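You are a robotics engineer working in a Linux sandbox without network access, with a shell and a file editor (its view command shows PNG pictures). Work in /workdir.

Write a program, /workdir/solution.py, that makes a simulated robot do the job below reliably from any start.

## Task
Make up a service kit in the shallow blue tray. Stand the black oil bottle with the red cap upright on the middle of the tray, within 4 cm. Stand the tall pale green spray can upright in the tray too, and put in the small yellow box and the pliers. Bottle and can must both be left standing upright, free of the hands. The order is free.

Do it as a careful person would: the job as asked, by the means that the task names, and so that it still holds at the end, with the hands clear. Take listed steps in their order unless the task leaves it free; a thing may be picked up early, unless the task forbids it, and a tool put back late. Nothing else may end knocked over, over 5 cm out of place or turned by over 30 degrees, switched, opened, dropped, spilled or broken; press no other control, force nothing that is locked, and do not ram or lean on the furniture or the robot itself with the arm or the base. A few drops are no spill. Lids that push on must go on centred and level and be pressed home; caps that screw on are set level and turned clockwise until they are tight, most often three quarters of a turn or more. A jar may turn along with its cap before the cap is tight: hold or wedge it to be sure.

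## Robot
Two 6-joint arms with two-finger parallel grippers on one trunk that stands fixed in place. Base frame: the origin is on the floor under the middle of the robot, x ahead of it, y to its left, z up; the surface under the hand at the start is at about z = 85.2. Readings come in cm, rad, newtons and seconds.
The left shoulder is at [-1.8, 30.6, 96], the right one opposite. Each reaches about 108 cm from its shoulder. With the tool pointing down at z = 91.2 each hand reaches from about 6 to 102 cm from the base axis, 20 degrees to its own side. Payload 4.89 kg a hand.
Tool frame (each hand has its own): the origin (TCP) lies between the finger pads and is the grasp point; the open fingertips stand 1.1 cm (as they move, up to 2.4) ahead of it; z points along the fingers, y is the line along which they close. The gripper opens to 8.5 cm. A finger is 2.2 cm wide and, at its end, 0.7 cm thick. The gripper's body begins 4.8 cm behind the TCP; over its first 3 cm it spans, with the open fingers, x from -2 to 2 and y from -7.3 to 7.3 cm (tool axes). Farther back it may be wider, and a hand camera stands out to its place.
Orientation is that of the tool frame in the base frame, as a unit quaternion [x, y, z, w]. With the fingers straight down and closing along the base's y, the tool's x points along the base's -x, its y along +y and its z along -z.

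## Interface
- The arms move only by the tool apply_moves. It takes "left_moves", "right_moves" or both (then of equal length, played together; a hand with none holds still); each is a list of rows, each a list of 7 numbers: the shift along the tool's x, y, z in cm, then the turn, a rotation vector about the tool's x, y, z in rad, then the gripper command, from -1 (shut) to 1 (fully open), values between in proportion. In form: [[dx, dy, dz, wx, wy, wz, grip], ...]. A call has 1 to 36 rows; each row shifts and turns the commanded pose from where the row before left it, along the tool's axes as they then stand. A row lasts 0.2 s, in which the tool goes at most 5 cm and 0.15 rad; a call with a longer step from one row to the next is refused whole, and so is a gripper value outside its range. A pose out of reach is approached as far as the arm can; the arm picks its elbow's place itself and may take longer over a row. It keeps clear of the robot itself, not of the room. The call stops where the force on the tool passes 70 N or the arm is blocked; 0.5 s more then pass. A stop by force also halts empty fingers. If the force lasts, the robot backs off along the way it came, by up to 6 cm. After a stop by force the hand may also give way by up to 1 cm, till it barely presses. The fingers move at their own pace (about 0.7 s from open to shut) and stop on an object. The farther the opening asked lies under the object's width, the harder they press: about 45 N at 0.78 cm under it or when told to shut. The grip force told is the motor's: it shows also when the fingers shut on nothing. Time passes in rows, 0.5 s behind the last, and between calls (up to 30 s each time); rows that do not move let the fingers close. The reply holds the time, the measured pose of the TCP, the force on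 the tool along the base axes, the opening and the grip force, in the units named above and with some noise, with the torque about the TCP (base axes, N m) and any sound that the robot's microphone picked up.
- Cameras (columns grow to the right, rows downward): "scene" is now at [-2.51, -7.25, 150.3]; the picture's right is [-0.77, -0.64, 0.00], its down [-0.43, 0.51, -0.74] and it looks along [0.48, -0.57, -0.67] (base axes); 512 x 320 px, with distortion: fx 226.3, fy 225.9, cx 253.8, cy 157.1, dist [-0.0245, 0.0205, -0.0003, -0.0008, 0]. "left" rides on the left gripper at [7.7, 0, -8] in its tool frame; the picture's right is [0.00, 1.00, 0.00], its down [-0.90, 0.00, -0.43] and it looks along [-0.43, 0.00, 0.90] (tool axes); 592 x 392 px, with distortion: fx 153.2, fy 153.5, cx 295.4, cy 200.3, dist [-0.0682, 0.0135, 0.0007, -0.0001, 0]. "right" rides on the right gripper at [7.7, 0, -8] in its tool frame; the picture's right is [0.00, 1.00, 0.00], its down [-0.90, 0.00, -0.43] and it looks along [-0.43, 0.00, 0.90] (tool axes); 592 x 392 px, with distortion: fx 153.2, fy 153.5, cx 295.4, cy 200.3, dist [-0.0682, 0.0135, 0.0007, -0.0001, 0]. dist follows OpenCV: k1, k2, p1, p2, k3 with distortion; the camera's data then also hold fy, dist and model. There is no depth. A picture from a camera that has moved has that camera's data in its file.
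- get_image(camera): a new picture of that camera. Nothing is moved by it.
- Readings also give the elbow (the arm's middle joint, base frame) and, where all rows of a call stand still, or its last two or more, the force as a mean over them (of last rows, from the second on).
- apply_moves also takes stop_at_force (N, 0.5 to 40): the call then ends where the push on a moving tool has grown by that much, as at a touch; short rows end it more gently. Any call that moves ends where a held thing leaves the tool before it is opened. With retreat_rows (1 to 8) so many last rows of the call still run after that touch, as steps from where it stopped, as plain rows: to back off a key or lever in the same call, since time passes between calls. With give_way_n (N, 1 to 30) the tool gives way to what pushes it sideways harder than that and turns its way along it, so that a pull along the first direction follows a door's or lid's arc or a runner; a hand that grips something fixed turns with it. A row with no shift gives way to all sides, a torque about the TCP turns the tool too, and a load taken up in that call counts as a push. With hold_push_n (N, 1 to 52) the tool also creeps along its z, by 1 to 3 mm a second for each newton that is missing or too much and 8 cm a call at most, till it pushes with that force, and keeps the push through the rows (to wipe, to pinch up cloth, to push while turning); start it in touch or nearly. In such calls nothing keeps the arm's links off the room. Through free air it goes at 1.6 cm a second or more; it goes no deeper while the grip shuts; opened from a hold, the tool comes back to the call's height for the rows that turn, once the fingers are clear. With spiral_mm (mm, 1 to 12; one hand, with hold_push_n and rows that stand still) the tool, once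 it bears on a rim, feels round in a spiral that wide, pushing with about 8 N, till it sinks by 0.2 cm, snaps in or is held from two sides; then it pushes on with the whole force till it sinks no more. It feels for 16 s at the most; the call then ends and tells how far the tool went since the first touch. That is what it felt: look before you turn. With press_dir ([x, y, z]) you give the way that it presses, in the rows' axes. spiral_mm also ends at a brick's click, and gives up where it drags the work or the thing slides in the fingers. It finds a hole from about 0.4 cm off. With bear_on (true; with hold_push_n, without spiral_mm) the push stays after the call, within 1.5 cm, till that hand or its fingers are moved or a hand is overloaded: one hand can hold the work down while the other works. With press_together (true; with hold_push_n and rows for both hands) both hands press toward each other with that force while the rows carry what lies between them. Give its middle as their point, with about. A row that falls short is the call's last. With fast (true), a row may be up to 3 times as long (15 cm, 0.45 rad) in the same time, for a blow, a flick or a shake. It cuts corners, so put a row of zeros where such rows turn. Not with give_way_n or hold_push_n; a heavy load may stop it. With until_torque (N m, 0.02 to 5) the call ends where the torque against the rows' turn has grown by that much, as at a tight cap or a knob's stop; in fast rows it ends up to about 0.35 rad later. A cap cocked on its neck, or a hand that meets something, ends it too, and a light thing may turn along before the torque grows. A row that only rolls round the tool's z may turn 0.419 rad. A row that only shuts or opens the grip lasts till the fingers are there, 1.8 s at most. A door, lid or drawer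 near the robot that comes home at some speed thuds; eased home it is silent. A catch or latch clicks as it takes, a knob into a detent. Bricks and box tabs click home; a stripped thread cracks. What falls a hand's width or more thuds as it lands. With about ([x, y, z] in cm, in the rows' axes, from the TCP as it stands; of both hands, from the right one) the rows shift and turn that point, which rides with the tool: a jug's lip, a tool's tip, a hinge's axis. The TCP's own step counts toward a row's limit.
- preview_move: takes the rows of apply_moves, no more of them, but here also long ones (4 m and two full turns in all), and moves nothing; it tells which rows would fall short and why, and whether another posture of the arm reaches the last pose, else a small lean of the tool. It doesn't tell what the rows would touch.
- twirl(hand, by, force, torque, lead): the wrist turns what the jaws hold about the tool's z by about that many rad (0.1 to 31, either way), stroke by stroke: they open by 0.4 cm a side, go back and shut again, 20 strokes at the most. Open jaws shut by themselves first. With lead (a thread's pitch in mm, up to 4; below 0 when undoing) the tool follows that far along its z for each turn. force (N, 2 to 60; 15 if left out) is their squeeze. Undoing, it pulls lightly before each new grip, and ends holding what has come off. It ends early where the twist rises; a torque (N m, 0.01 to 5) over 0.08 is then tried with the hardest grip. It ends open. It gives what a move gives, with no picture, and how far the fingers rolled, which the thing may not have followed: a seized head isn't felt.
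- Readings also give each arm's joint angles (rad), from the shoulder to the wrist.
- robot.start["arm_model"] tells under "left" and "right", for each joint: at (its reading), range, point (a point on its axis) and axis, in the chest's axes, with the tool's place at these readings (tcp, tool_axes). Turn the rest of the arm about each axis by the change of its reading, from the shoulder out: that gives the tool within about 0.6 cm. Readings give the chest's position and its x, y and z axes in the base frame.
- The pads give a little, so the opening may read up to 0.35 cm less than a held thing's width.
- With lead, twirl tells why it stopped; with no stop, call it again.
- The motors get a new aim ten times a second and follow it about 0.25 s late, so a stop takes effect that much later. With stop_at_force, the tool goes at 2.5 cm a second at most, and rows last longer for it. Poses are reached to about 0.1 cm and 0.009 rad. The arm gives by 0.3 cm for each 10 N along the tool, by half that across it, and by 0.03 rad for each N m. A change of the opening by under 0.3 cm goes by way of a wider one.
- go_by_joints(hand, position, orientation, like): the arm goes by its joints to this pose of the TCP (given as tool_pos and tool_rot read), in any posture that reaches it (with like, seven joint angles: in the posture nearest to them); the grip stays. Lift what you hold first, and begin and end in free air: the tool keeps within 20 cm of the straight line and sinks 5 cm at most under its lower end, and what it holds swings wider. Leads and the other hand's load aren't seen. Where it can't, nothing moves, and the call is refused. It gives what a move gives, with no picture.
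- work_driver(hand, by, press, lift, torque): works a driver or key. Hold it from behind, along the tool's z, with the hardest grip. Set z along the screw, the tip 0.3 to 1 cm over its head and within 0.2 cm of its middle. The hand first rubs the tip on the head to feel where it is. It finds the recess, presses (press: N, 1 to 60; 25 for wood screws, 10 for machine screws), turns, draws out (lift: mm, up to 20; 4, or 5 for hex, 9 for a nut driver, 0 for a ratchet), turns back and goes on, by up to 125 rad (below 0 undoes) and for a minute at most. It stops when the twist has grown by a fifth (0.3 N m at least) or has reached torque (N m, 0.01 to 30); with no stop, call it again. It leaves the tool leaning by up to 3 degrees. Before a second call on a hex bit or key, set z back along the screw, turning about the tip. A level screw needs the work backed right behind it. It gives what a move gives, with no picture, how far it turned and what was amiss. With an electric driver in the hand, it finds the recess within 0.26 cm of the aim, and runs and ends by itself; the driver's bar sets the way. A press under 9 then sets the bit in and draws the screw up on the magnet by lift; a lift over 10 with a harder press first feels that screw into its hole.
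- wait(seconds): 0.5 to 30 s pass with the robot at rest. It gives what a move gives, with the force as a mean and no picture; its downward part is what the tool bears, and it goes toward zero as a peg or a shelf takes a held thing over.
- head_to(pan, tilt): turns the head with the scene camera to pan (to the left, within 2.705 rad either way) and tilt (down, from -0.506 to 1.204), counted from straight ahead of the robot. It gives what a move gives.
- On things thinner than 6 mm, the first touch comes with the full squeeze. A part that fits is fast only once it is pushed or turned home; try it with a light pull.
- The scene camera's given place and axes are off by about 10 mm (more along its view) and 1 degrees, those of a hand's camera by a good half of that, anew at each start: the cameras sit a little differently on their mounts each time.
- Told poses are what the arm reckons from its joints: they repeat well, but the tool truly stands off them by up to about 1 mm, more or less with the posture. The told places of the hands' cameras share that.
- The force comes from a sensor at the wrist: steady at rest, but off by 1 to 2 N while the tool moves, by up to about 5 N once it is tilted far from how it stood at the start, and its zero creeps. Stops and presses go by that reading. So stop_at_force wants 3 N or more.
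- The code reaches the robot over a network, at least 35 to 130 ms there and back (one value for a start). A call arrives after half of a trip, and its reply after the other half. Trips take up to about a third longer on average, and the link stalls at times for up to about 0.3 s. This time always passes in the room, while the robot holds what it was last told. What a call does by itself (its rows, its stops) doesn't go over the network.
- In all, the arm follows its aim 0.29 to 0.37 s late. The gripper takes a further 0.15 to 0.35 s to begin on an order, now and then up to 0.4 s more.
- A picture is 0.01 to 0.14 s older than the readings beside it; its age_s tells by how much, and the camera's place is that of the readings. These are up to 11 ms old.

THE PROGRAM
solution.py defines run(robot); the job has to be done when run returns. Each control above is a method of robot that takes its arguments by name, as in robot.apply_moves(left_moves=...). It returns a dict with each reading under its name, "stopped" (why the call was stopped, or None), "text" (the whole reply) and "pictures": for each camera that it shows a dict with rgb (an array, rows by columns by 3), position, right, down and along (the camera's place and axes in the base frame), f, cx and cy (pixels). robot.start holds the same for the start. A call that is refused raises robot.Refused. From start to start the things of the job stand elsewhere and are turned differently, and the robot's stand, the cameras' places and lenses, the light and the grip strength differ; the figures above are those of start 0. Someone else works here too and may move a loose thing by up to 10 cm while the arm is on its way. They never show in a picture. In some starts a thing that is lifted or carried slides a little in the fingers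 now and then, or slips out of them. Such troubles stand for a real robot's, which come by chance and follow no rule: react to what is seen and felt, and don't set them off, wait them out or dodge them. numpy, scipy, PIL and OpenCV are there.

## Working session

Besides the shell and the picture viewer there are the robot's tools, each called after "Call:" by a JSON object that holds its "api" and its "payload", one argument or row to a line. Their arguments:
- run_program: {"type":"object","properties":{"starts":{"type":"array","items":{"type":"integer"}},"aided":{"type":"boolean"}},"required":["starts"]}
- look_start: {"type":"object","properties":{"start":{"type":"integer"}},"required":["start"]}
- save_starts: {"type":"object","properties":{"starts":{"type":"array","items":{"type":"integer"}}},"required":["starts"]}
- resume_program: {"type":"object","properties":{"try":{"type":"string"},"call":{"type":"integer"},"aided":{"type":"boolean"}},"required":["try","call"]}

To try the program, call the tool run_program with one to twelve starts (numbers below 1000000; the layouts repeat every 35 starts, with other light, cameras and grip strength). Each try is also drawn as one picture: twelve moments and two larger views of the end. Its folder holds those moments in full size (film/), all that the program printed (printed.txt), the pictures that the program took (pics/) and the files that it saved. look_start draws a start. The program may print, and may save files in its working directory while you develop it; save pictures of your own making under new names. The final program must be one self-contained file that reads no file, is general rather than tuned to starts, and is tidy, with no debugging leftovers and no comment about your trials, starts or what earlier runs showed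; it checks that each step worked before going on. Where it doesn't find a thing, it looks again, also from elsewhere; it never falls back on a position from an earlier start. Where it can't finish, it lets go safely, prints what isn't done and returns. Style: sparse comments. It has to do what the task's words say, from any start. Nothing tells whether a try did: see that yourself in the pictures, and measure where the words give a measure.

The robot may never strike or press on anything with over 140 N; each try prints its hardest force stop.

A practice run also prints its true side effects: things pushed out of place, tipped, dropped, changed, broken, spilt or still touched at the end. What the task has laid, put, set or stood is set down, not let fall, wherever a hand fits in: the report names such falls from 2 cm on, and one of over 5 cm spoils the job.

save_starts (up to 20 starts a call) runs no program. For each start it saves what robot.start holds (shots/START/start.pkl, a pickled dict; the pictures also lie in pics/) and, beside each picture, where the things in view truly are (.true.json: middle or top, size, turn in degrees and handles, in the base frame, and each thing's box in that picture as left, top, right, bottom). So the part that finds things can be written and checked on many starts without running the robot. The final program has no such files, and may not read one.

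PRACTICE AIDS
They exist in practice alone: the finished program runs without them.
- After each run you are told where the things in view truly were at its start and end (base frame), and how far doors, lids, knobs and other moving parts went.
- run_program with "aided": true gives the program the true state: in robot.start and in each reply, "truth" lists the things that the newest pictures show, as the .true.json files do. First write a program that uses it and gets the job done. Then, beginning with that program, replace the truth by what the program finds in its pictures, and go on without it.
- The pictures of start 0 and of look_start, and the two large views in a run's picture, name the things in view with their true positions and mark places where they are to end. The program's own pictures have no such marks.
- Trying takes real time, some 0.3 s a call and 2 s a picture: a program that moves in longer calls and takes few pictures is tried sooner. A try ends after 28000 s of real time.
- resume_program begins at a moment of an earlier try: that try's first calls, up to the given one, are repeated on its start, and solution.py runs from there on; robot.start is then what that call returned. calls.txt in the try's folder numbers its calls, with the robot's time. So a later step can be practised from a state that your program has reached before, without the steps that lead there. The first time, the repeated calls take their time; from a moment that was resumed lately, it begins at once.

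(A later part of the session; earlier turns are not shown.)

Call:
{"api": "run_program", "payload": {
  "starts": [13,17,28,29,19,27],
  "aided": true
}}

```text
start 13: the program ran to its end; ended at 156 s after 108 calls; force stops 0; side effects: none; picture: runs/040_start13/film.png
truly, at the start (base frame, cm): motor oil bottle middle [42.1, -26.7, 96.3], turned 176.0 degrees; blue tray top [34.0, -53.3, 85.6], turned 92.0 degrees; parts cleaner can middle [73.7, -67.3, 95.7], turned -173.0 degrees; yellow spark plug box middle [31.1, -29.5, 89.4], turned 149.0 degrees; blue parts tray middle [34.0, -53.3, 87.1], turned 92.0 degrees; blue pliers middle [73.0, -55.0, 85.7], turned -180.0 degrees; lid middle [42.1, -26.7, 106.7], turned 176.0 degrees; oily rag middle [59.1, -51.2, 89.5], turned 130.0 degrees; spray button middle [73.7, -67.3, 107.6], slid to -0.0 (shut 0.0, open 0.3); sliding vice jaw middle [63.0, -24.3, 96.0], slid to 0.8 (shut 0.0, open 8.0); pliers handle middle [71.4, -56.7, 85.7], turned to -0.0 degrees (shut 0.0, open 32.0); vice handle middle [61.6, -15.0, 86.3], turned to 576.0 degrees (shut 0.0, open 5760.0)
truly, at the end (base frame, cm): motor oil bottle middle [42.1, -26.7, 96.3], turned 176.0 degrees; blue tray top [34.0, -53.3, 85.6], turned 92.0 degrees; parts cleaner can middle [36.3, -41.3, 96.1], turned 112.0 degrees; yellow spark plug box middle [31.1, -29.5, 89.4], turned 149.0 degrees; blue parts tray middle [34.0, -53.3, 87.1], turned 92.0 degrees; blue pliers middle [73.0, -55.0, 85.7], turned -180.0 degrees; lid middle [42.1, -26.7, 106.7], turned 176.0 degrees; spray button middle [36.3, -41.3, 108.0], slid to -0.0 (shut 0.0, open 0.3); sliding vice jaw middle [63.0, -24.3, 96.0], slid to 0.8 (shut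 0.0, open 8.0)
truly, parts that move: spray button slides from 0 (shut) to 3 (open) mm: -0 at the start, -0 to -0 on the way, -0 at the end; sliding vice jaw slides from 0 (shut) to 80 (open) mm: 8 at the start, 8 to 8 on the way, 8 at the end; pliers handle turns from 0 (shut) to 32 (open) degrees: -0 at the start, -0 to -0 on the way, -0 at the end; vice handle turns from 0 (shut) to 5760 (open) degrees: 576 at the start, 576 to 576 on the way, 576 at the end
Trying again: the can slid down in the fingers.
The kit is complete.

start 17: the program ran to its end; ended at 161 s after 111 calls; force stops 0; side effects: none; picture: runs/040_start17/film.png
truly, at the start (base frame, cm): motor oil bottle middle [50.2, -26.5, 96.3], turned -54.0 degrees; blue tray top [31.4, -55.2, 85.6], turned -90.0 degrees; parts cleaner can middle [61.4, -68.3, 95.7], turned -48.0 degrees; yellow spark plug box middle [36.9, -23.2, 89.4], turned -2.0 degrees; blue parts tray middle [31.4, -55.2, 87.1], turned -90.0 degrees; blue pliers middle [73.0, -55.0, 85.7], turned -180.0 degrees; lid middle [50.2, -26.5, 106.7], turned -54.0 degrees; sliding vice jaw middle [63.0, -24.3, 96.0], slid to 0.8 (shut 0.0, open 8.0); vice handle middle [61.6, -15.0, 86.3], turned to 576.0 degrees (shut 0.0, open 5760.0); oily rag middle [59.1, -51.2, 89.5], turned 130.0 degrees
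truly, at the end (base frame, cm): motor oil bottle middle [50.2, -26.5, 96.3], turned -54.0 degrees; blue tray top [31.4, -55.2, 85.6], turned -90.0 degrees; parts cleaner can middle [36.1, -67.6, 96.1], turned -48.0 degrees; yellow spark plug box middle [36.9, -23.2, 89.4], turned -2.0 degrees; blue parts tray middle [31.4, -55.2, 87.1], turned -90.0 degrees; blue pliers middle [73.0, -55.0, 85.7], turned -180.0 degrees; lid middle [50.2, -26.5, 106.7], turned -54.0 degrees; sliding vice jaw middle [63.0, -24.3, 96.0], slid to 0.8 (shut 0.0, open 8.0); vice handle middle [61.6, -15.0, 86.3], turned to 576.0 degrees (shut 0.0, open 5760.0)
truly, parts that move: sliding vice jaw slides from 0 (shut) to 80 (open) mm: 8 at the start, 8 to 8 on the way, 8 at the end; vice handle turns from 0 (shut) to 5760 (open) degrees: 576 at the start, 576 to 576 on the way, 576 at the end; spray button slides from 0 (shut) to 3 (open) mm: -0 at the start, -0 to -0 on the way, -0 at the end; pliers handle turns from 0 (shut) to 32 (open) degrees: -0 at the start, -0 to -0 on the way, -0 at the end
Trying again: the can slid down in the fingers.
The kit is complete.

start 28: the program ran to its end; ended at 183 s after 126 calls; force stops 0; side effects: none; picture: runs/040_start28/film.png
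truly, at the start (base frame, cm): motor oil bottle middle [44.7, -37.3, 96.3], turned 53.0 degrees; blue tray top [33.1, -70.3, 85.6], turned 79.0 degrees; parts cleaner can middle [69.6, -82.5, 95.7], turned 26.0 degrees; yellow spark plug box middle [22.0, -33.2, 89.4], turned 54.0 degrees; blue parts tray middle [33.1, -70.3, 87.1], turned 79.0 degrees; blue pliers middle [74.0, -63.6, 85.7], turned -8.0 degrees; lid middle [44.7, -37.3, 106.7], turned 53.0 degrees; sliding vice jaw middle [63.0, -29.3, 96.0], slid to 0.8 (shut 0.0, open 8.0); oily rag middle [59.1, -56.2, 89.5], turned 130.0 degrees; vice handle middle [61.6, -20.0, 86.3], turned to 576.0 degrees (shut 0.0, open 5760.0)
truly, at the end (base frame, cm): motor oil bottle middle [44.7, -37.3, 96.3], turned 53.0 degrees; blue tray top [33.1, -70.3, 85.6], turned 79.0 degrees; parts cleaner can middle [40.7, -57.9, 96.1], turned 2.0 degrees; yellow spark plug box middle [22.0, -33.2, 89.4], turned 54.0 degrees; blue parts tray middle [33.1, -70.3, 87.1], turned 79.0 degrees; blue pliers middle [74.0, -63.6, 85.7], turned -8.0 degrees; lid middle [44.7, -37.3, 106.7], turned 53.0 degrees; spray button middle [40.7, -57.9, 108.0], slid to -0.0 (shut 0.0, open 0.3)
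truly, parts that move: sliding vice jaw slides from 0 (shut) to 80 (open) mm: 8 at the start, 8 to 8 on the way, 8 at the end; vice handle turns from 0 (shut) to 5760 (open) degrees: 576 at the start, 576 to 576 on the way, 576 at the end; spray button slides from 0 (shut) to 3 (open) mm: -0 at the start, -0 to -0 on the way, -0 at the end; pliers handle turns from 0 (shut) to 32 (open) degrees: -0 at the start, -0 to -0 on the way, -0 at the end
Trying again: the can slid down in the fingers.
The kit is complete.

start 29: the program ran to its end; ended at 150 s after 99 calls; force stops 0; side effects: none; picture: runs/040_start29/film.png
truly, at the start (base frame, cm): motor oil bottle middle [50.0, -41.0, 96.3], turned 90.0 degrees; blue tray top [34.0, -63.3, 85.6], turned 92.0 degrees; parts cleaner can middle [70.9, -85.0, 95.7], turned 85.0 degrees; yellow spark plug box middle [31.9, -37.7, 89.4], turned -9.0 degrees; blue parts tray middle [34.0, -63.3, 87.1], turned 92.0 degrees; blue pliers middle [73.9, -71.7, 85.7], turned 165.0 degrees; lid middle [50.0, -41.0, 106.7], turned 90.0 degrees; vice handle middle [61.6, -25.0, 86.3], turned to 576.0 degrees (shut 0.0, open 5760.0); sliding vice jaw middle [63.0, -34.3, 96.0], slid to 0.8 (shut 0.0, open 8.0); oily rag middle [59.1, -61.2, 89.5], turned 130.0 degrees
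truly, at the end (base frame, cm): motor oil bottle middle [50.0, -41.0, 96.3], turned 90.0 degrees; blue tray top [34.0, -63.3, 85.6], turned 92.0 degrees; parts cleaner can middle [59.9, -82.9, 95.7], turned 78.0 degrees; yellow spark plug box middle [31.9, -37.7, 89.4], turned -9.0 degrees; blue parts tray middle [34.0, -63.3, 87.1], turned 92.0 degrees; blue pliers middle [73.9, -71.7, 85.7], turned 165.0 degrees; spray button middle [59.9, -82.9, 107.6], slid to -0.0 (shut 0.0, open 0.3)
truly, parts that move: vice handle turns from 0 (shut) to 5760 (open) degrees: 576 at the start, 576 to 576 on the way, 576 at the end; sliding vice jaw slides from 0 (shut) to 80 (open) mm: 8 at the start, 8 to 8 on the way, 8 at the end; spray button slides from 0 (shut) to 3 (open) mm: -0 at the start, -0 to -0 on the way, -0 at the end; pliers handle turns from 0 (shut) to 32 (open) degrees: -0 at the start, -0 to -0 on the way, -0 at the end
Trying again: the can slid down in the fingers.
Trying again: the can slid down in the fingers.
Trying again: no place to look from.
Trying again: no place to look from.
Trying again: no place to look from.
Trying again: no place to look from.
Trying again: no place to look from.
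Trying again: no place to look from.
Trying again: no place to look from.
Trying again: no place to look from.
Trying again: no place to look from.
Trying again: no place to look from.
Trying again: no place to look from.
Trying again: no place to look from.
Trying again: no place to look from.
Trying again: no place to look from.
Trying again: no place to look from.
Trying again: no place to look from.
Trying again: no place to look from.
Stopped: no way to go on.
Not set down in the tray as asked: can.

start 19: the program ran to its end; ended at 156 s after 114 calls; force stops 0; side effects: none; picture: runs/040_start19/film.png
truly, at the start (base frame, cm): motor oil bottle middle [48.6, -33.3, 96.3], turned -145.0 degrees; blue tray top [32.7, -62.6, 85.6], turned -92.0 degrees; parts cleaner can middle [66.6, -76.3, 95.7], turned 18.0 degrees; yellow spark plug box middle [31.0, -28.6, 89.4], turned -94.0 degrees; blue parts tray middle [32.7, -62.6, 87.1], turned -92.0 degrees; blue pliers middle [73.0, -60.0, 85.7], turned -180.0 degrees; spray button middle [66.6, -76.3, 107.6], slid to -0.0 (shut 0.0, open 0.3); oily rag middle [59.1, -56.2, 89.5], turned 130.0 degrees; lid middle [48.6, -33.3, 106.7], turned -145.0 degrees; pliers handle middle [71.4, -61.7, 85.7], turned to -0.0 degrees (shut 0.0, open 32.0); sliding vice jaw middle [63.0, -29.3, 96.0], slid to 0.8 (shut 0.0, open 8.0); vice handle middle [61.6, -20.0, 86.3], turned to 576.0 degrees (shut 0.0, open 5760.0)
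truly, at the end (base frame, cm): motor oil bottle middle [48.6, -33.3, 96.3], turned -145.0 degrees; blue tray top [32.7, -62.6, 85.6], turned -92.0 degrees; parts cleaner can middle [37.5, -76.3, 96.1], turned -37.0 degrees; yellow spark plug box middle [31.0, -28.6, 89.4], turned -94.0 degrees; blue parts tray middle [32.7, -62.6, 87.1], turned -92.0 degrees; blue pliers middle [73.0, -60.0, 85.7], turned -180.0 degrees; spray button middle [37.5, -76.3, 108.0], slid to -0.0 (shut 0.0, open 0.3)
truly, parts that move: spray button slides from 0 (shut) to 3 (open) mm: -0 at the start, -0 to -0 on the way, -0 at the end; pliers handle turns from 0 (shut) to 32 (open) degrees: -0 at the start, -0 to -0 on the way, -0 at the end; sliding vice jaw slides from 0 (shut) to 80 (open) mm: 8 at the start, 8 to 8 on the way, 8 at the end; vice handle turns from 0 (shut) to 5760 (open) degrees: 576 at the start, 576 to 576 on the way, 576 at the end
Trying again: the can slipped out.
The kit is complete.

start 27: the program ran to its end; ended at 158 s after 109 calls; force stops 0; side effects: none; picture: runs/040_start27/film.png
truly, at the start (base frame, cm): motor oil bottle middle [50.0, -31.0, 96.3], turned 90.0 degrees; blue tray top [34.0, -53.3, 85.6], turned 92.0 degrees; parts cleaner can middle [68.7, -73.9, 95.7], turned -102.0 degrees; yellow spark plug box middle [40.0, -27.8, 89.4], turned -91.0 degrees; blue parts tray middle [34.0, -53.3, 87.1], turned 92.0 degrees; blue pliers middle [73.0, -55.0, 85.7], turned -180.0 degrees; lid middle [50.0, -31.0, 106.7], turned 90.0 degrees; oily rag middle [59.1, -51.2, 89.5], turned 130.0 degrees; sliding vice jaw middle [63.0, -24.3, 96.0], slid to 0.8 (shut 0.0, open 8.0); vice handle middle [61.6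, -15.0, 86.3], turned to 576.0 degrees (shut 0.0, open 5760.0)
truly, at the end (base frame, cm): motor oil bottle middle [50.0, -31.0, 96.3], turned 90.0 degrees; blue tray top [34.0, -53.3, 85.6], turned 92.0 degrees; parts cleaner can middle [28.2, -41.4, 96.1], turned -161.0 degrees; yellow spark plug box middle [40.0, -27.8, 89.4], turned -91.0 degrees; blue parts tray middle [34.0, -53.3, 87.1], turned 92.0 degrees; blue pliers middle [73.0, -55.0, 85.7], turned -180.0 degrees; lid middle [50.0, -31.0, 106.7], turned 90.0 degrees; spray button middle [28.2, -41.4, 108.0], slid to -0.0 (shut 0.0, open 0.3); sliding vice jaw middle [63.0, -24.3, 96.0], slid to 0.8 (shut 0.0, open 8.0)
truly, parts that move: sliding vice jaw slides from 0 (shut) to 80 (open) mm: 8 at the start, 8 to 8 on the way, 8 at the end; vice handle turns from 0 (shut) to 5760 (open) degrees: 576 at the start, 576 to 576 on the way, 576 at the end; spray button slides from 0 (shut) to 3 (open) mm: -0 at the start, -0 to -0 on the way, -0 at the end; pliers handle turns from 0 (shut) to 32 (open) degrees: -0 at the start, -0 to -0 on the way, -0 at the end
Trying again: the can slid down in the fingers.
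The kit is complete.
```

```bash
cd /workdir && cat runs/040_start29/log.txt | cut -c1-220 | head -70; tail -30 runs/040_start29/calls.txt | cut -c1-200
```

```text
backers tray 3 [0.96, 0.93, 0.72]
backers bottle 2 [0.8, 0.94, 0.0]
labels 10.62 [31.86, 17.93, 9.28]
backers box 3 [0.76, 0.83, 0.58]
#1 t=2.9 apply l 6  p [47.14, -5.63, 124.16] o 8.51 F [0.3, -0.1, 0.3] q1 0.64  
#2 t=4.4 apply r 4  p [32.27, -45.81, 124.25] o 8.51 F [-0.6, 0.4, -0.5] q1 -0.67  
#3 t=7.3 apply l 11  p [41.94, 30.04, 124.04] o 8.51 F [0.2, -0.4, 0.1] q1 -0.04  
#5 t=9.8 apply r 7  p [45.9, -53.17, 129.11] o 8.51 F [-0.6, 0.4, -0.3] q1 -0.6  
#6 pic 0 right bottle [50.0, -41.0, 96.3] 90.0; tray [34.0, -63.3, 85.6] 92.0; can [70.9, -85.0, 95.7] 85.0; box [31.9, -37.7, 89.4] -9.0; tray [34.0, -63.3, 87.1] 92.0; pliers [73.9, -71.7, 85.7] 165.0; lid [50.0, -41.0
#7 t=11.7 apply r 5  p [40.56, -47.0, 126.66] o 8.51 F [0.5, 0.2, 0.0] q1 -0.54  
#8 pic 1 right 
#9 t=13.3 apply r 4  p [45.99, -47.15, 129.14] o 8.51 F [-0.4, -0.4, 0.4] q1 -0.47  
#10 pic 2 right 
backers tray 4 [0.94, 0.93, 0.94, 0.71]
backers bottle 3 [0.81, 0.8, 0.94, 0.0]
labels 8.88 [35.53, 19.0, 5.27]
backers can 2 [0.74, 0.07, 0.0, 0.41]
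backers box 4 [0.86, 0.76, 0.83, 0.58]
#12 t=20.0 apply r 23  p [57.02, -68.58, 130.07] o 8.51 F [-0.1, -0.5, 0.3] q1 -0.71  
#13 pic 3 right button [70.9, -85.0, 107.6] 
#14 t=21.9 apply r 5  p [64.47, -70.88, 126.64] o 8.51 F [-0.1, -0.5, 0.3] q1 -0.66  
#15 pic 4 right handle [71.9, -72.9, 85.7] 
#16 t=23.6 apply r 4  p [59.93, -73.79, 129.56] o 8.51 F [0.4, -0.4, 0.2] q1 -0.74  
#17 pic 5 right 
backers tray 5 [0.94, 0.93, 0.93, 0.94, 0.71]
backers bottle 4 [0.95, 0.62, 0.74, 0.85, 0.0]
labels 7.25 [36.26, 18.66, 5.46]
backers can 3 [0.66, 0.86, 0.07, 0.0, 0.46]
backers box 5 [0.86, 0.77, 0.76, 0.83, 0.58]
#19 t=28.6 apply r 13  p [53.41, -31.63, 134.34] o 8.51 F [-1.1, 1.2, 1.4] q1 0.14  
#20 pic 6 right 
#21 t=30.5 apply r 5  p [58.93, -28.18, 128.65] o 8.51 F [-1.6, 1.9, 1.8] q1 0.18  
#22 pic 7 right handle [61.6, -25.0, 86.3] 
#23 t=32.2 apply r 4  p [59.31, -31.98, 133.34] o 8.51 F [-1.6, 1.9, 0.8] q1 0.12  
#24 pic 8 right 
backers tray 4 [0.92, 0.93, 0.85, 0.92]
backers bottle 4 [0.93, 0.87, 0.83, 0.94]
labels 7.98 [31.92, 12.63, 2.42]
backers can 3 [0.76, 0.82, 0.55, 0.81]
backers box 4 [0.82, 0.86, 0.9, 0.82]
#26 t=40.9 apply r 23  p [47.84, -77.28, 129.98] o 8.51 F [-0.5, -0.4, -0.3] q1 -0.99  
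#27 pic 9 right 
#28 t=42.7 apply r 5  p [39.84, -78.63, 126.88] o 8.51 F [0.4, -0.4, -0.2] q1 -1.14  
#29 pic 10 right 
#30 t=44.4 apply r 4  p [42.43, -74.29, 129.95] o 8.51 F [0.0, -0.8, -0.6] q1 -1.05  
#31 pic 11 right 
backers tray 5 [0.92, 0.93, 0.85, 0.92, 0.92]
backers bottle 5 [0.92, 0.86, 0.83, 0.86, 0.96]
labels 6.77 [33.83, 11.39, 1.07]
backers can 4 [0.75, 0.84, 0.54, 0.79, 0.87]
backers box 5 [0.82, 0.86, 0.9, 0.79, 0.82]
#33 t=54.3 apply r 27  p [63.67, -50.53, 130.03] o 8.51 F [-0.7, -0.1, 0.4] q1 -0.34  
#34 pic 12 right 
#35 t=56.1 apply r 5  p [71.39, -49.09, 126.84] o 8.51 F [-0.6, 0.2, 0.5] q1 -0.29  
#36 pic 13 right 
#37 t=57.8 apply r 4  p [68.91, -53.71, 129.89] o 8.51 F [-0.7, 0.3, 0.3] q1 -0.37  
#38 pic 14 right 
backers tray 6 [0.92, 0.92, 0.85, 0.93, 0.92, 0.92]
backers bottle 6 [0.93, 0.88, 0.82, 0.85, 0.89, 0.94]
labels 6.65 [39.92, 13.77, 1.48]
backers can 5 [0.76, 0.83, 0.53, 0.8, 0.79, 0.86]
backers box 6 [0.84, 0.88, 0.88, 0.77, 0.49, 0.83]
things {'tray': [34.06, -63.51, 85.2, 1.61, 0.0], 'bottle': [50.17, -40.99, 85.2, 1.57, 0.0], 'box': [31.96, -37.78, 85.2, 1.55, 0.0], 'can': [71.08, -85.03, 85.2, -0.07, 0.0], 'pliers': [74.09, -75.39, 85.2, -1.19, 0.0]
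options 0.0 can 1.1 [0.17, -0.89, -0.42]
#40 t=68.6 apply r 12  p [69.82, -78.87, 113.19] o 8.51 F [-2.7, 4.9, 2.8] q1 -0.47  
#41 pic 15 right cover [98.7, -82.6, 89.0] 128.0
#42 t=70.7 apply r 6  p [69.85, -78.78, 103.72] o 8.51 F [-2.3, 4.9, 2.8] q1 -0.47  
#43 pic 16 right 
refit can 0.84 [0.0, 0.0, 0.0] 0.0
#44 t=71.8 apply r 1  p [69.94, -78.84, 103.62] o 8.51 F [-2.6, 5.2, 2.6] q1 -0.47  
70 109.5 s get_image
71 111.5 s preview_move
72 116.0 s apply_moves
73 116.2 s get_image
74 118.1 s apply_moves
75 118.2 s get_image
76 119.2 s apply_moves
77 121.6 s apply_moves
78 121.7 s get_image
79 124.1 s apply_moves
80 124.2 s get_image
81 126.2 s apply_moves
82 126.2 s get_image
83 128.1 s apply_moves
84 128.2 s get_image
85 128.5 s preview_move
86 129.4 s apply_moves
87 129.5 s get_image
88 132.2 s apply_moves
89 132.3 s get_image
90 135.1 s apply_moves
91 136.3 s apply_moves
92 138.1 s apply_moves
93 140.2 s apply_moves
94 140.4 s preview_move
95 144.6 s apply_moves
96 144.7 s get_image
97 145.0 s preview_move
98 149.6 s apply_moves
99 149.7 s get_image
```

```bash
cd /workdir && cat src/e_room.py src/b_arm.py; cat dev/t_run.py dev/dbg.py
```

```text
# ---------------------------------------------------------------- clearance and paths

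# held: the thing's name and its pose in the tool frame; hang: how far held pliers hang down
Grip = namedtuple("Grip", "hand opening held hang", defaults=(None, 0.0))
LINKS = len(Arm.RADII)


def load_balls(held, on_the_way):
    """The held thing's balls in the tool frame. On the way, the pliers may swing down and creep at any time."""
    name, in_hand = held
    points = BALLS[name][:, :3]
    if name == "pliers" and on_the_way:
        R = turn(np.outer(np.linspace(0, 1.5, 4), unit(np.cross(UP, in_hand.R[:, 0]))))
        in_hand, points = Pose(in_hand.p + 0.6 * in_hand.R[:, 2], R @ in_hand.R), points * [1.2, 1, 0]
    points = apply(in_hand, points).reshape(-1, 3)
    return np.c_[points, np.resize(BALLS[name][:, 3], len(points))]


class Room:
    """What is where, and how much room a hand's pose leaves."""

    def __init__(self, arms, cameras):
        self.arms, self.cameras = arms, cameras
        self.things, self.resting = {}, {}
        self.tried, self.barred = {name: [] for name in BALLS}, []
        self.clutter = self.bounds = None

    def having(self, name, pose):
        """The same room with the thing at that pose, or without it."""
        other = copy.copy(self)
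        other.things = {n: p for n, p in {**self.things, name: pose}.items() if p}
        return other

    def fence(self, discs):
        """Keeps the arms over the area that these discs (x, y, radius) span: beyond it there may be walls."""
        outward = ring(1, 1, 1, 0, 32)[:, :2]
        self.bounds = outward, (discs[:, :2] @ outward.T + discs[:, 2:]).max(0)

    def within(self, points):
        outward, limits = self.bounds
        return (limits - points[..., :2] @ outward.T).min(-1)

    def body(self, grip, tool):
        arm = self.arms[grip.hand]
        q, ok, links = arm.solve(tool)
        hand = hand_balls(grip.opening, self.cameras[grip.hand])
        points, radii = np.concatenate([links, apply(tool, hand[:, :3])], -2), np.r_[arm.RADII, hand[:, 3]]
        return q, ok, points, radii

    def to_things(self, points, apart_from=None):
        return np.min([distance_to(name, pose, points) for name, pose in self.things.items() if name != apart_from]
                      + [np.full(points.shape[:-1], 20.0)], 0)

    def gaps(self, grip, tools, target=None, on_the_way=False):
        """Each ball's gap at each tool pose, less a margin for what isn't known exactly; the balls; the joints."""
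        q, ok, points, radii = self.body(grip, tools)
        own, knuckles = len(radii), LINKS + FINGER_BALLS
        margin = np.r_[np.full(LINKS, 0.7), np.full(own - LINKS, 0.4)]
        if grip.held:
            balls = load_balls(grip.held, on_the_way)
            points = np.concatenate([points, apply(tools, balls[:, :3])], 1)
            radii, margin = np.r_[radii, balls[:, 3]], np.r_[margin, np.full(len(balls), 0.3)]
        gap = np.minimum(self.within(points), self.to_things(points, target))
        if self.clutter:
            gap[:, 2:] = np.minimum(gap[:, 2:], self.clutter.distance(points[:, 2:]))
        above = points[..., 2] - BENCH
        above[:, :2] += 5
        above[:, LINKS:knuckles] += 5
        above[:, knuckles:own] += 1
        above[:, own:] += 0.7 if on_the_way and grip.held and grip.held[0] != "pliers" else 20
        gap = np.minimum(gap, above)
        trunk = np.hypot(points[..., 0] + 3, points[..., 1]) - 6
        gap = np.minimum(gap, trunk) - radii - margin

        outer = np.r_[LINKS - 3:LINKS, LINKS + 8:len(radii)]
        own_arm = np.linalg.norm(points[:, outer, None] - points[:, None, :11], axis=-1) - radii[outer, None] - radii[:11]
        gap[:, outer] = np.minimum(gap[:, outer], own_arm.min(2) + 0.5)
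        for hand, (other, other_radii) in self.resting.items():
            if hand != grip.hand:
                large = other_radii > 2
                apart = cdist(points.reshape(-1, 3), other[large]) - np.maximum(other_radii[large], 8)
                gap = np.minimum(gap, apart.min(1).reshape(gap.shape) - radii - 1)
        if target in self.things:
            rest = np.r_[:LINKS, knuckles:own]
            touch = distance_to(target, self.things[target], points[:, rest]) - radii[rest]
            gap[:, rest] = np.minimum(gap[:, rest], 4 * (touch - 0.15))
        for posture in self.barred:
            gap[:, LINKS - 1] = np.minimum(gap[:, LINKS - 1], 15 * np.linalg.norm(q - posture, axis=1) - 4)
        gap[~ok] = -20
        return gap, points, q

    def clearance(self, grip, tools, target=None):
        least, within_reach = np.full(len(tools.p), -20.0), np.flatnonzero(self.arms[grip.hand].solve(tools)[1])
        for batch in (within_reach[i:i + 60] for i in range(0, len(within_reach), 60)):
            least[batch] = self.gaps(grip, nth(tools, batch), target)[0].min(1)
        return least

    def swing_gaps(self, grip, start, tools):
        """The shoulder's least gap as it swings round from the start to each pose, whatever the route."""
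        arm, angles = self.arms[grip.hand], np.linspace(-2.9, 2.9, 291)
        gaps = self.to_things(arm.shoulder(angles)) - arm.RADII[0] - 0.7
        at = np.clip(np.searchsorted(angles, arm.solve(start)[0][0]), 1, len(angles) - 1)
        gaps = np.where(gaps >= gaps[at - 1:at + 1].min(), np.maximum(gaps, 0.5), gaps)
        least = np.r_[np.minimum.accumulate(gaps[:at][::-1])[::-1], np.minimum.accumulate(gaps[at:])]
        return np.interp(arm.solve(tools)[0][..., 0], angles, least)

    def path_gap(self, grip, path, enough):
        """The least gap along the path. A ball that is in a tight spot at either end may stay as near to it."""
        gap, points, q = self.gaps(grip, path, on_the_way=True)
        if gap[1:].min(initial=0) <= -20 or np.abs(np.diff(q, axis=0)).max(initial=0) > 0.6:
            return -20.0
        credit = 0
        for end in (0, -1):
            near = np.clip(2 - np.linalg.norm(points - points[end], axis=-1) / 5, 0, 1)
            credit = np.maximum(credit, (enough - gap[end] + 0.25) * near * (gap > gap[end] - 0.25))
        return (gap + credit)[1:].min()

    def route(self, grip, start, goal, lowest=BENCH, enough=2.5):
        """Up, across and down, no higher than is worth it. Returns the legs and their clearance."""
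        across = np.cross(UP, unit((goal.p - start.p) * [1, 1, 0]))
        base = max(lowest, min(start.p[2], goal.p[2]))
        options = itertools.product((0, 1.2, 2.3, 3.5, 5, 6.5, 8, 11, 15, 20, 26, 33), (0, 6, -6, 13, -13), (0, 1))
        best, best_merit = (None, -np.inf), -np.inf
        for cost, rise, bow, long_way in sorted((0.05 * (o[0] + 0.4 * abs(o[1]) + 8 * o[2]), *o) for o in options):
            if enough - cost < best_merit:
                break
            a, b = (self.arms[grip.hand].raised(q, max(base + rise - q.p[2], 0)) for q in (start, goal))
            middle = line(a, b, bow * across, long_way)
            if self.arms[grip.hand].solve(middle)[1][1:].all():
                legs = [line(start, a), middle, line(b, goal)]
                gap = self.path_gap(grip, join(legs), enough)
                merit = min(gap, enough) + 2 * min(gap - 0.5, 0) - cost
                if merit > best_merit:
                    best, best_merit = (legs, gap), merit
        return best

    def high_route(self, grip, start, goal, height):
        """A route at that height if there is a clear one, else at any."""
        legs, gap = self.route(grip, start, goal, height)
        return (legs, gap) if gap > 0.5 else self.route(grip, start, goal)

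    def lowered(self, grip, legs):
        """The same route, kept low wherever there is room: what is carried low can't fall far."""
        start, middle, goal = nth(legs[0], 0), legs[1], nth(legs[2], -1)
        needed = np.minimum(self.gaps(grip, middle, on_the_way=True)[0], 2.4) - 0.1
        drops, steps = np.zeros(len(middle.p)), np.arange(len(middle.p))
        for drop in np.arange(0, 30, 0.5):
            clear = (self.gaps(grip, shifted(middle, -(drop + 0.5) * UP), on_the_way=True)[0] > needed).all(1)
            drops[clear & (drops == drop)] += 0.5
            if drops.max() <= drop:
                break
        drops[-1] = min(drops[-1], middle.p[-1, 2] - goal.p[2])
        drops = (drops + 1.5 * np.abs(steps[:, None] - steps)).min(1)
        middle = shifted(middle, -drops[:, None] * UP)
        low = [line(start, nth(middle, 0)), middle, line(nth(middle, -1), goal)]
        return low if self.path_gap(grip, join(low), 1.0) > min(self.path_gap(grip, join(legs), 1.0), 1.0) - 0.2 else legs


def line(start, goal, bow=0.0, long_way=False):
    """Poses from start to goal; the turn about the vertical is kept apart, so that upright stays upright."""
    spin = heading(goal.R @ start.R.T)
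    if long_way:
        spin -= np.copysign(2 * np.pi, spin)
    rest = turn_between(start.R, turn_z(-spin) @ goal.R)
    steps = max((np.linalg.norm(goal.p - start.p) + np.linalg.norm(bow)) / 2.0, (abs(spin) + np.linalg.norm(rest)) / 0.12)
    t = np.linspace(0, 1, int(np.ceil(steps)) + 1 + (steps == 0))[:, None]
    return Pose(start.p + t * (goal.p - start.p) + np.sin(np.pi * t) * bow, turn_z(spin * t[:, 0]) @ turn(t * rest) @ start.R)


def pieces(path, most):
    """The path cut into even pieces of at most so many steps."""
    steps = len(path.p) - 1
    cuts = np.linspace(0, steps, 1 + int(np.ceil(steps / max(most, 1)))).round().astype(int)
    return [nth(path, slice(a, b + 1)) for a, b in zip(cuts, cuts[1:])]


def timed(path, speed, spin):
    """The path resampled to one pose a row, in runs that fit into a call, each with a gentle start and end."""
    angles = Rotation.from_matrix(np.swapaxes(path.R[:-1], 1, 2) @ path.R[1:]).as_rotvec()
    cost = np.maximum(np.linalg.norm(np.diff(path.p, axis=0), axis=1) / speed, np.linalg.norm(angles, axis=1) / spin)
    clock = np.r_[0, np.cumsum(cost + 1e-9)]
    runs = int(np.ceil((clock[-1] - 0.01) / (MOST_ROWS - 3)))
    for run in range(runs):
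        rows = np.arange(int(np.ceil(clock[-1] / runs)) + (2 if clock[-1] > 1 else 0))
        pace = np.minimum(np.minimum(rows, rows[::-1]) + 1, 3)
        at = np.interp((run + np.cumsum(pace) / pace.sum()) * clock[-1] / runs, clock, np.arange(len(clock)))
        i = np.minimum(at.astype(int), len(cost) - 1)
        t = (at - i)[:, None]
        yield Pose(path.p[i] + t * (path.p[i + 1] - path.p[i]), path.R[i] @ turn(t * angles[i]))


def camera_poses(room, grip, start, eyes, aims):
    """Tool poses within reach that put the camera at the eyes with the aims in the free part of its picture,
    and the effort of getting there."""
    eyes, aims = (np.repeat(a, 12, 0) for a in np.broadcast_arrays(eyes, aims))
    spins = np.arange(len(eyes)) * np.pi / 6
    z = unit(aims - eyes)
    x = unit(np.cross(np.c_[np.sin(spins), -np.cos(spins), 0 * spins], z))
    R = np.stack([x, np.cross(z, x), z], -1)
    tools = Pose(eyes - R @ room.cameras[grip.hand], R)
    q, ok, _ = room.arms[grip.hand].solve(tools)
    ok &= (z[:, 2] < -0.55) & (np.abs(q[:, 5]) < 2.6) & (room.swing_gaps(grip, start, tools) > 0.4)
    return nth(tools, ok), effort(room.arms[grip.hand], start, nth(tools, ok))


def effort(arm, start, tools):
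    return np.abs(arm.solve(tools)[0] - arm.solve(start)[0]) @ [2, 1, 1, 1, 1, 1.5]

# ---------------------------------------------------------------- the robot's shape

class Arm:
    """Closed-form kinematics in the elbow-up posture, and the links as balls."""

    UPPER, FORE, SIDE, LINK, TOOL = 42.5, 39.2, 13.4, 10.0, 24.2
    LOW = np.array([-2.85, -1.55, 0.22, -1.05, 0.45, -2.93])
    HIGH = np.array([2.85, 1.85, 2.80, 4.65, 2.70, 2.93])
    RADII = np.repeat([9.3, 8.0, 6.4, 5.6, 5.2], [5, 2, 8, 3, 3])

    def __init__(self, hand, start):
        model = start["arm_model"][hand]
        self.base = np.add(model["point"][0], start["chest position"])
        self.mirror = np.array([1.0, -1.0 if hand == "left" else 1.0, 1.0])

    def shoulder(self, angles):
        return self.base + 13.8 * np.c_[-np.sin(angles), np.cos(angles), 0 * angles] * self.mirror

    def raised(self, tool, rise):
        """The pose that much higher, drawn in toward the shoulder if it would be out of reach."""
        inward = unit((self.base - tool.p + self.TOOL * tool.R[:, 2]) * [1, 1, 0])
        options = Pose(tool.p + rise * (UP + np.outer(np.arange(0, 1.3, 0.1), inward)), np.tile(tool.R, (13, 1, 1)))
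        return nth(options, np.argmax(self.solve(options)[0][:, 2] > self.LOW[2] + 0.05))

    def solve(self, tool):
        """Joint angles, whether they are within reach, and the middles of the links' balls."""
        x, z = tool.R[..., 0] * self.mirror, tool.R[..., 2] * self.mirror
        wrist = (tool.p - self.base) * self.mirror - self.TOOL * z
        radius = np.hypot(wrist[..., 0], wrist[..., 1])
        q1 = np.arctan2(wrist[..., 1], wrist[..., 0]) - np.arcsin(self.SIDE / np.maximum(radius, self.SIDE))
        out = np.stack([np.cos(q1), np.sin(q1), 0 * q1], -1)
        side = np.cross(UP, out)

        def along(angle):
            return np.sin(angle)[..., None] * out + np.cos(angle)[..., None] * UP

        q5 = np.arccos(np.clip((z * side).sum(-1), -1, 1))
        pitch = np.arctan2((z * out).sum(-1), z[..., 2]) % (2 * np.pi) - np.pi / 2
        link = along(pitch)
        far, high = ((wrist - self.LINK * link) * out).sum(-1), (wrist - self.LINK * link)[..., 2]
        bend = (far ** 2 + high ** 2 - self.UPPER ** 2 - self.FORE ** 2) / (2 * self.UPPER * self.FORE)
        q3 = np.arccos(np.clip(bend, -1, 1))
        q2 = np.arctan2(far, high) - np.arctan2(self.FORE * np.sin(q3), self.UPPER + self.FORE * np.cos(q3))
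        q6 = np.arctan2((np.cross(-link, x) * z).sum(-1), (-link * x).sum(-1))
        q = np.stack([q1, q2, q3, q2 + q3 + np.pi / 2 - pitch, q5, q6], -1)
        ok = (radius > self.SIDE + 3) & np.all((q > self.LOW) & (q < self.HIGH), -1)

        upper, fore = self.UPPER * along(q2), self.FORE * along(q2 + q3)
        balls = [13.8 * side + t * upper for t in np.linspace(0, 1, 5)]
        balls += [upper + 0.7 * side, upper + 0.7 * side + 0.12 * fore]
        balls += [upper + 0.7 * side + t * fore for t in np.linspace(0.25, 1, 8)]
        balls += [upper + fore + s * side for s in (5.0, 9.5, 13.4)]
        balls += [wrist - 5 * link, wrist, wrist - 2 * z]
        return q, ok, self.base + np.stack(balls, -2) * self.mirror


def finger_reach(opening):
    return np.sqrt(5.7 ** 2 - (opening / 2 - 0.6) ** 2) - 3.3


FINGER_BALLS = 12


def hand_balls(opening, camera):
    """Rows of x, y, z, radius in the tool frame; the pads come first."""
    half, tip = opening / 2, finger_reach(opening)
    balls = [(x, s * (half + 0.5), tip - back, 0.62) for back in (0.62, 1.7, 2.8) for s in (-1, 1) for x in (-0.5, 0.5)]
    for s in (-1, 1):
        knuckle, top = np.array([s * (half + 2.1), tip - 5.3]), np.array([s * 6.1, -6.2 - 0.27 * opening])
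        balls += [(0, s * (half + 0.9), tip - 4.3, 1.3), (0, *knuckle, 1.4), (0, *(knuckle + top) / 2, 1.4), (0, *top, 1.5)]
        balls += [(x, s * y, z, r) for x in (-0.8, 0.8) for y, z, r in ((1.1, -6.05, 1.25), (0.6 * half + 0.9, tip - 6.4, 1.2))]
    balls += [(0, 0, -11.6, 4.4), (0, 0, -15.5, 4.5), (0, 0, -19.5, 4.5), (0, 2, -9, 2.4), (0, -2, -9, 2.4), (-4, 0, -10.3, 2.4)]
    balls += [(*(camera + [0.5, 0, -1.1]), 2.1), (*(camera * [0.6, 0.6, 1] + [0, 0, -2.6]), 1.4)]
    return np.array(balls, float)


# ---------------------------------------------------------------- the things' shapes

def ring(half_x, half_y, corner, z, n=24):
    a = (np.arange(n) + 0.5) * 2 * np.pi / n
    return np.c_[np.sign(np.cos(a)) * (half_x - corner) + corner * np.cos(a),
                 np.sign(np.sin(a)) * (half_y - corner) + corner * np.sin(a), np.full(n, z)]


def drum(radius, low, high):
    return np.concatenate([ring(radius, radius, radius, z) for z in (low, high)])


# blocks: middle x, half length, half width, corner radius, bottom, top
BLOCKS = {
    "bottle": [(0, 5.9, 2.95, 1.2, 0, 16.2), (0, 4.6, 2.6, 1.5, 16, 17.9), (0, 3.0, 2.0, 1.5, 17.5, 19.4), (0, 2, 2, 2, 19, 22.6)],
    "can": [(0, 3.3, 3.3, 3.3, 0, 19.2), (0, 2.5, 2.5, 2.5, 19, 20.6), (0, 1.5, 1.5, 1.5, 20, 23.7)],
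    "box": [(0, 1.5, 1.5, 0, 0, 8.5)],
    "pliers": [(-6.3, 4.2, 3.1, 1.0, 0, 1.2), (1.1, 3.4, 1.1, 1.0, 0, 1.2)],
}
BALLS = {
    "bottle": [(x, 0, z, 3.0) for x in (-3, 0, 3) for z in (3, 6.5, 10, 13.5)] + [(0, 0, 17, 2.8), (0, 0, 21, 2)]
    + [(x, y, 0.8, 0.8) for x in (-5, 0, 5) for y in (-2.1, 2.1)],
    "can": [(0, 0, z, 3.3) for z in (3.3, 6.5, 9.7, 12.9, 16.1)] + [(0, 0, 21.7, 2)]
    + [(*p, 0.8) for p in ring(2.5, 2.5, 2.5, 0.8, 8)],
    "box": [(0, 0, z, 1.8) for z in (1.8, 4.2, 6.8)] + [(x, y, 0.5, 0.5) for x in (-0.9, 0.9) for y in (-0.9, 0.9)],
    "pliers": [(x, y, 0.6, 0.6) for x, y in ((-9.9, 3), (-8.3, 3), (-6.6, 2.7), (-4.8, 2.1), (-8.4, -1.9), (-6.3, -1.8), (-4, -1.7),
                                             (-2.3, 0), (0, 0.5), (0, -0.5), (2, 0), (3.9, 0))],
}
BALLS = {name: np.array(rows, float) for name, rows in BALLS.items()}
TRAY_HALF, TRAY_HEIGHT, TRAY_CORNER = (20.0, 12.5), 3.8, 2.8


def outline_distance(x, y, half_x, half_y, corner):
    dx, dy = np.abs(x) - half_x + corner, np.abs(y) - half_y + corner
    return np.hypot(np.maximum(dx, 0), np.maximum(dy, 0)) + np.minimum(np.maximum(dx, dy), 0) - corner


def prism_distance(across, upward):
    return np.hypot(np.maximum(across, 0), np.maximum(upward, 0)) + np.minimum(np.maximum(across, upward), 0)


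def distance_to(name, pose, points):
    x, y, z = np.moveaxis((points - pose.p) @ pose.R, -1, 0)
    if name == "tray":
        return prism_distance(np.abs(outline_distance(x, y, *TRAY_HALF, TRAY_CORNER) + 0.9) - 0.9, z - TRAY_HEIGHT)
    return np.min([prism_distance(outline_distance(x - mid, y, hx, hy, corner), np.maximum(low - z, z - high))
                   for mid, hx, hy, corner, low, high in BLOCKS[name]], 0)

from t_find import *
def open_run(run,s):
    D=load(s,run); h=[x['cam'] for x in D['shots'] if x['cam']!='scene'][0]; cam=S.Camera(D['start']['pictures'][h],tool_of(D['start'],h))
    V=lambda i: S.View(cam,D['shots'][i],min(8.5,D['shots'][i]['opening']))
    for i in range(9): V(i)
    if 'fix' in D: cam.fix=D['fix']; cam.calibrated=True
    else:
        T=truth(D); S.calibrate(cam,[S.View(cam,D['start']['pictures'][h],8.5)]+[V(i) for i in range(2,15,3)],np.array([55,-55,85.2]))
    return D,V
def truth_at(D,i):
    T={t['name']:t for t in D['start']['truth']}
    for s in D['shots'][:i+1]:
        for t in s['truth'] or []: T[t['name']]=t
    return T
COL=dict(blue=(255,0,0),red=(0,0,255),yellow=(0,255,255),green=(0,255,0),purple=(255,0,255))
def overlay(v,P={},masks=True):
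    im=(255*(v.rgb[...,::-1]/255.)**.8).astype(np.uint8).copy()
    if masks:
        for c,m in v.masks.items(): im[m&v.free]=(im[m&v.free]*.5+np.array(COL[c])*.5)
        im[~v.free]//=2
    for n,p in P.items():
        for c,pts in S.PARTS.get(n,[]):
            cv2.drawContours(im,cv2.findContours(v.silhouette(S.apply(p,pts)).view(np.uint8),0,1)[0],-1,(255,255,255),1)
        if n=='pliers':
            for u in v.project(S.apply(p,np.c_[np.concatenate(S.SLEEVES+[S.HEAD]),np.full(28,.7)])): cv2.circle(im,tuple(np.int32(u).tolist()),1,(0,0,255),-1)
    return im

import fake,copy
def restore(run,s,i,truth_things=False):
    D,V=open_run(run,s); r=fake.Fake(s%35); r.start=D['start']; r.st=dict(D['start']); j=S.Job(r); h=D['hand']; sh=D['shots'][i]
    j.take_stock=lambda v:None; j.room.things={n:S.Pose(*p) for n,p in D['shots'][15]['things'].items()}; j.prepare()
    j.room.things={n:S.Pose(*p) for n,p in sh['things'].items()}; j.cameras[h]=V(0).camera
    c=S.Clutter.__new__(S.Clutter); c.__dict__.update(D['clutter']); c.field=np.float32(c.field); j.room.clutter=c; j.refence()
    for d in (r.st,j.state): d[h+'_tool_pos'],d[h+'_tool_rot']=sh['tool']; d[h+'_opening']=sh['opening']
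    j.held=sh['held'] and (sh['held'][0],S.Pose(*sh['held'][1])); return j,D,V
def why(room,grip,tools,target=None):
    if tools.p.ndim==1: tools=S.stack([tools])
    g,pts,q=room.gaps(grip,tools,target,len(tools.p)>3); i,b=np.unravel_index(g.argmin(),g.shape); p=pts[i,b]
    d={n:S.distance_to(n,P,p) for n,P in room.things.items() if not(grip.held and n==grip.held[0])}; d['clutter']=room.clutter.distance(p[None])[0]; d['bench']=p[2]-S.BENCH; d['fence']=room.within(p)
    return 'gap %.1f step %d/%d ball %d at %s %s q %s'%(g.min(),i,len(g),b,np.round(p),[(k,round(float(v),1)) for k,v in sorted(d.items(),key=lambda x:x[1])[:2]],np.round(q[i],1))
S.log=lambda *a:None


# ---- development wrapper
import pickle, time, traceback
LOG=open('log.txt','w')
def log(*a):
    LOG.write(' '.join(str(np.round(x,2).tolist()) if isinstance(x,(np.ndarray,float)) else str(x) for x in a)+'\n'); LOG.flush()
class Spy:
    def __init__(s,robot): s.r=robot; s.start=robot.start; s.Refused=robot.Refused; s.shots=[]; s.state=dict(robot.start); s.n=0; s.last={}; s.inhand={}
    def __getattr__(s,k):
        f=getattr(s.r,k)
        def call(**kw):
            r=f(**kw); s.n+=1
            if k=='get_image':
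                c=kw['camera']; d=dict(r['pictures'][c]); d['cam']=c; d['truth']=r.get('truth'); d['opening']=s.state.get(c+'_opening'); d['time']=s.state['time_s']; d['things']={n:tuple(p) for n,p in JOB.room.things.items()}; d['held']=JOB.held and (JOB.held[0],tuple(JOB.held[1])); d['call']=s.n; s.shots.append(d)
                d['tool']=(s.state.get(c+'_tool_pos'),s.state.get(c+'_tool_rot')); ch=[]
                for t in r.get('truth') or []:
                    nm=t['name']; v=np.array(t.get('centre') or t.get('top') or [0,0,0]); o=s.last.get(nm)
                    if o is None or np.abs(o-v).max()>.15: ch.append('%s %s %s'%(nm.split()[-1],v.tolist(),t.get('yaw','')))
                    s.last[nm]=v
                if JOB.held:
                    T=JOB.tool(); key=dict(box=('box',),can=('can','button'),bottle=('bottle','lid'),pliers=('pliers',))[JOB.held[0]]; ch=[x for x in ch if x.split()[0] not in key+('handle',)]
                    for t in r.get('truth') or []:
                        if t['name'].split()[-1] in key:
                            v=(np.array(t['centre'])-T.p); o=s.inhand.setdefault(t['name'],T.R.T@v); dv=v-T.R@o
                            if np.abs(dv).max()>.25: ch.append('SLID %s %s tilt %s'%(t['name'].split()[-1],np.round(dv,1).tolist(),t.get('tilt')))
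                else: s.inhand={}
                log('#%d pic %d %s'%(s.n,len(s.shots)-1,c),'; '.join(ch))
            elif k!='preview_move':
                s.state.update(r); h='left' if 'left_moves' in kw else 'right' if 'right_moves' in kw else getattr(s,'h','right'); s.h=h
                log('#%d t=%.1f'%(s.n,r['time_s']),k[:5],h[0],len(kw.get(h+'_moves',[])),{a:b for a,b in kw.items() if 'moves' not in a} or '','p',np.array(r[h+'_tool_pos']),'o',r[h+'_opening'],'F',np.array(r.get(h+'_mean force',r[h+'_ft_force'])),'q1',r[h+'_joint angles'][0],r['stopped'] or '',[l for l in r['text'].split('\n') if any(w in l for w in('sound','hardest','heard'))] or '')
            return r
        return call
_run=globals().get('run')
def run(robot):
    spy=Spy(robot)
    try: BODY(spy)
    except Exception: log(traceback.format_exc()); print(traceback.format_exc()[-600:])
    finally:
        c=JOB.room.clutter
        pickle.dump(dict(shots=spy.shots,start=dict(robot.start),fix=JOB.cameras[JOB.hand].fix,hand=JOB.hand,clutter=c and dict(origin=c.origin,heights=c.heights,bench=c.bench,field=np.float16(c.field))),open('shots.pkl','wb'))
_init=Job.__init__
def _i(self,robot):
    global JOB; JOB=self; _init(self,robot)
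Job.__init__=_i
```

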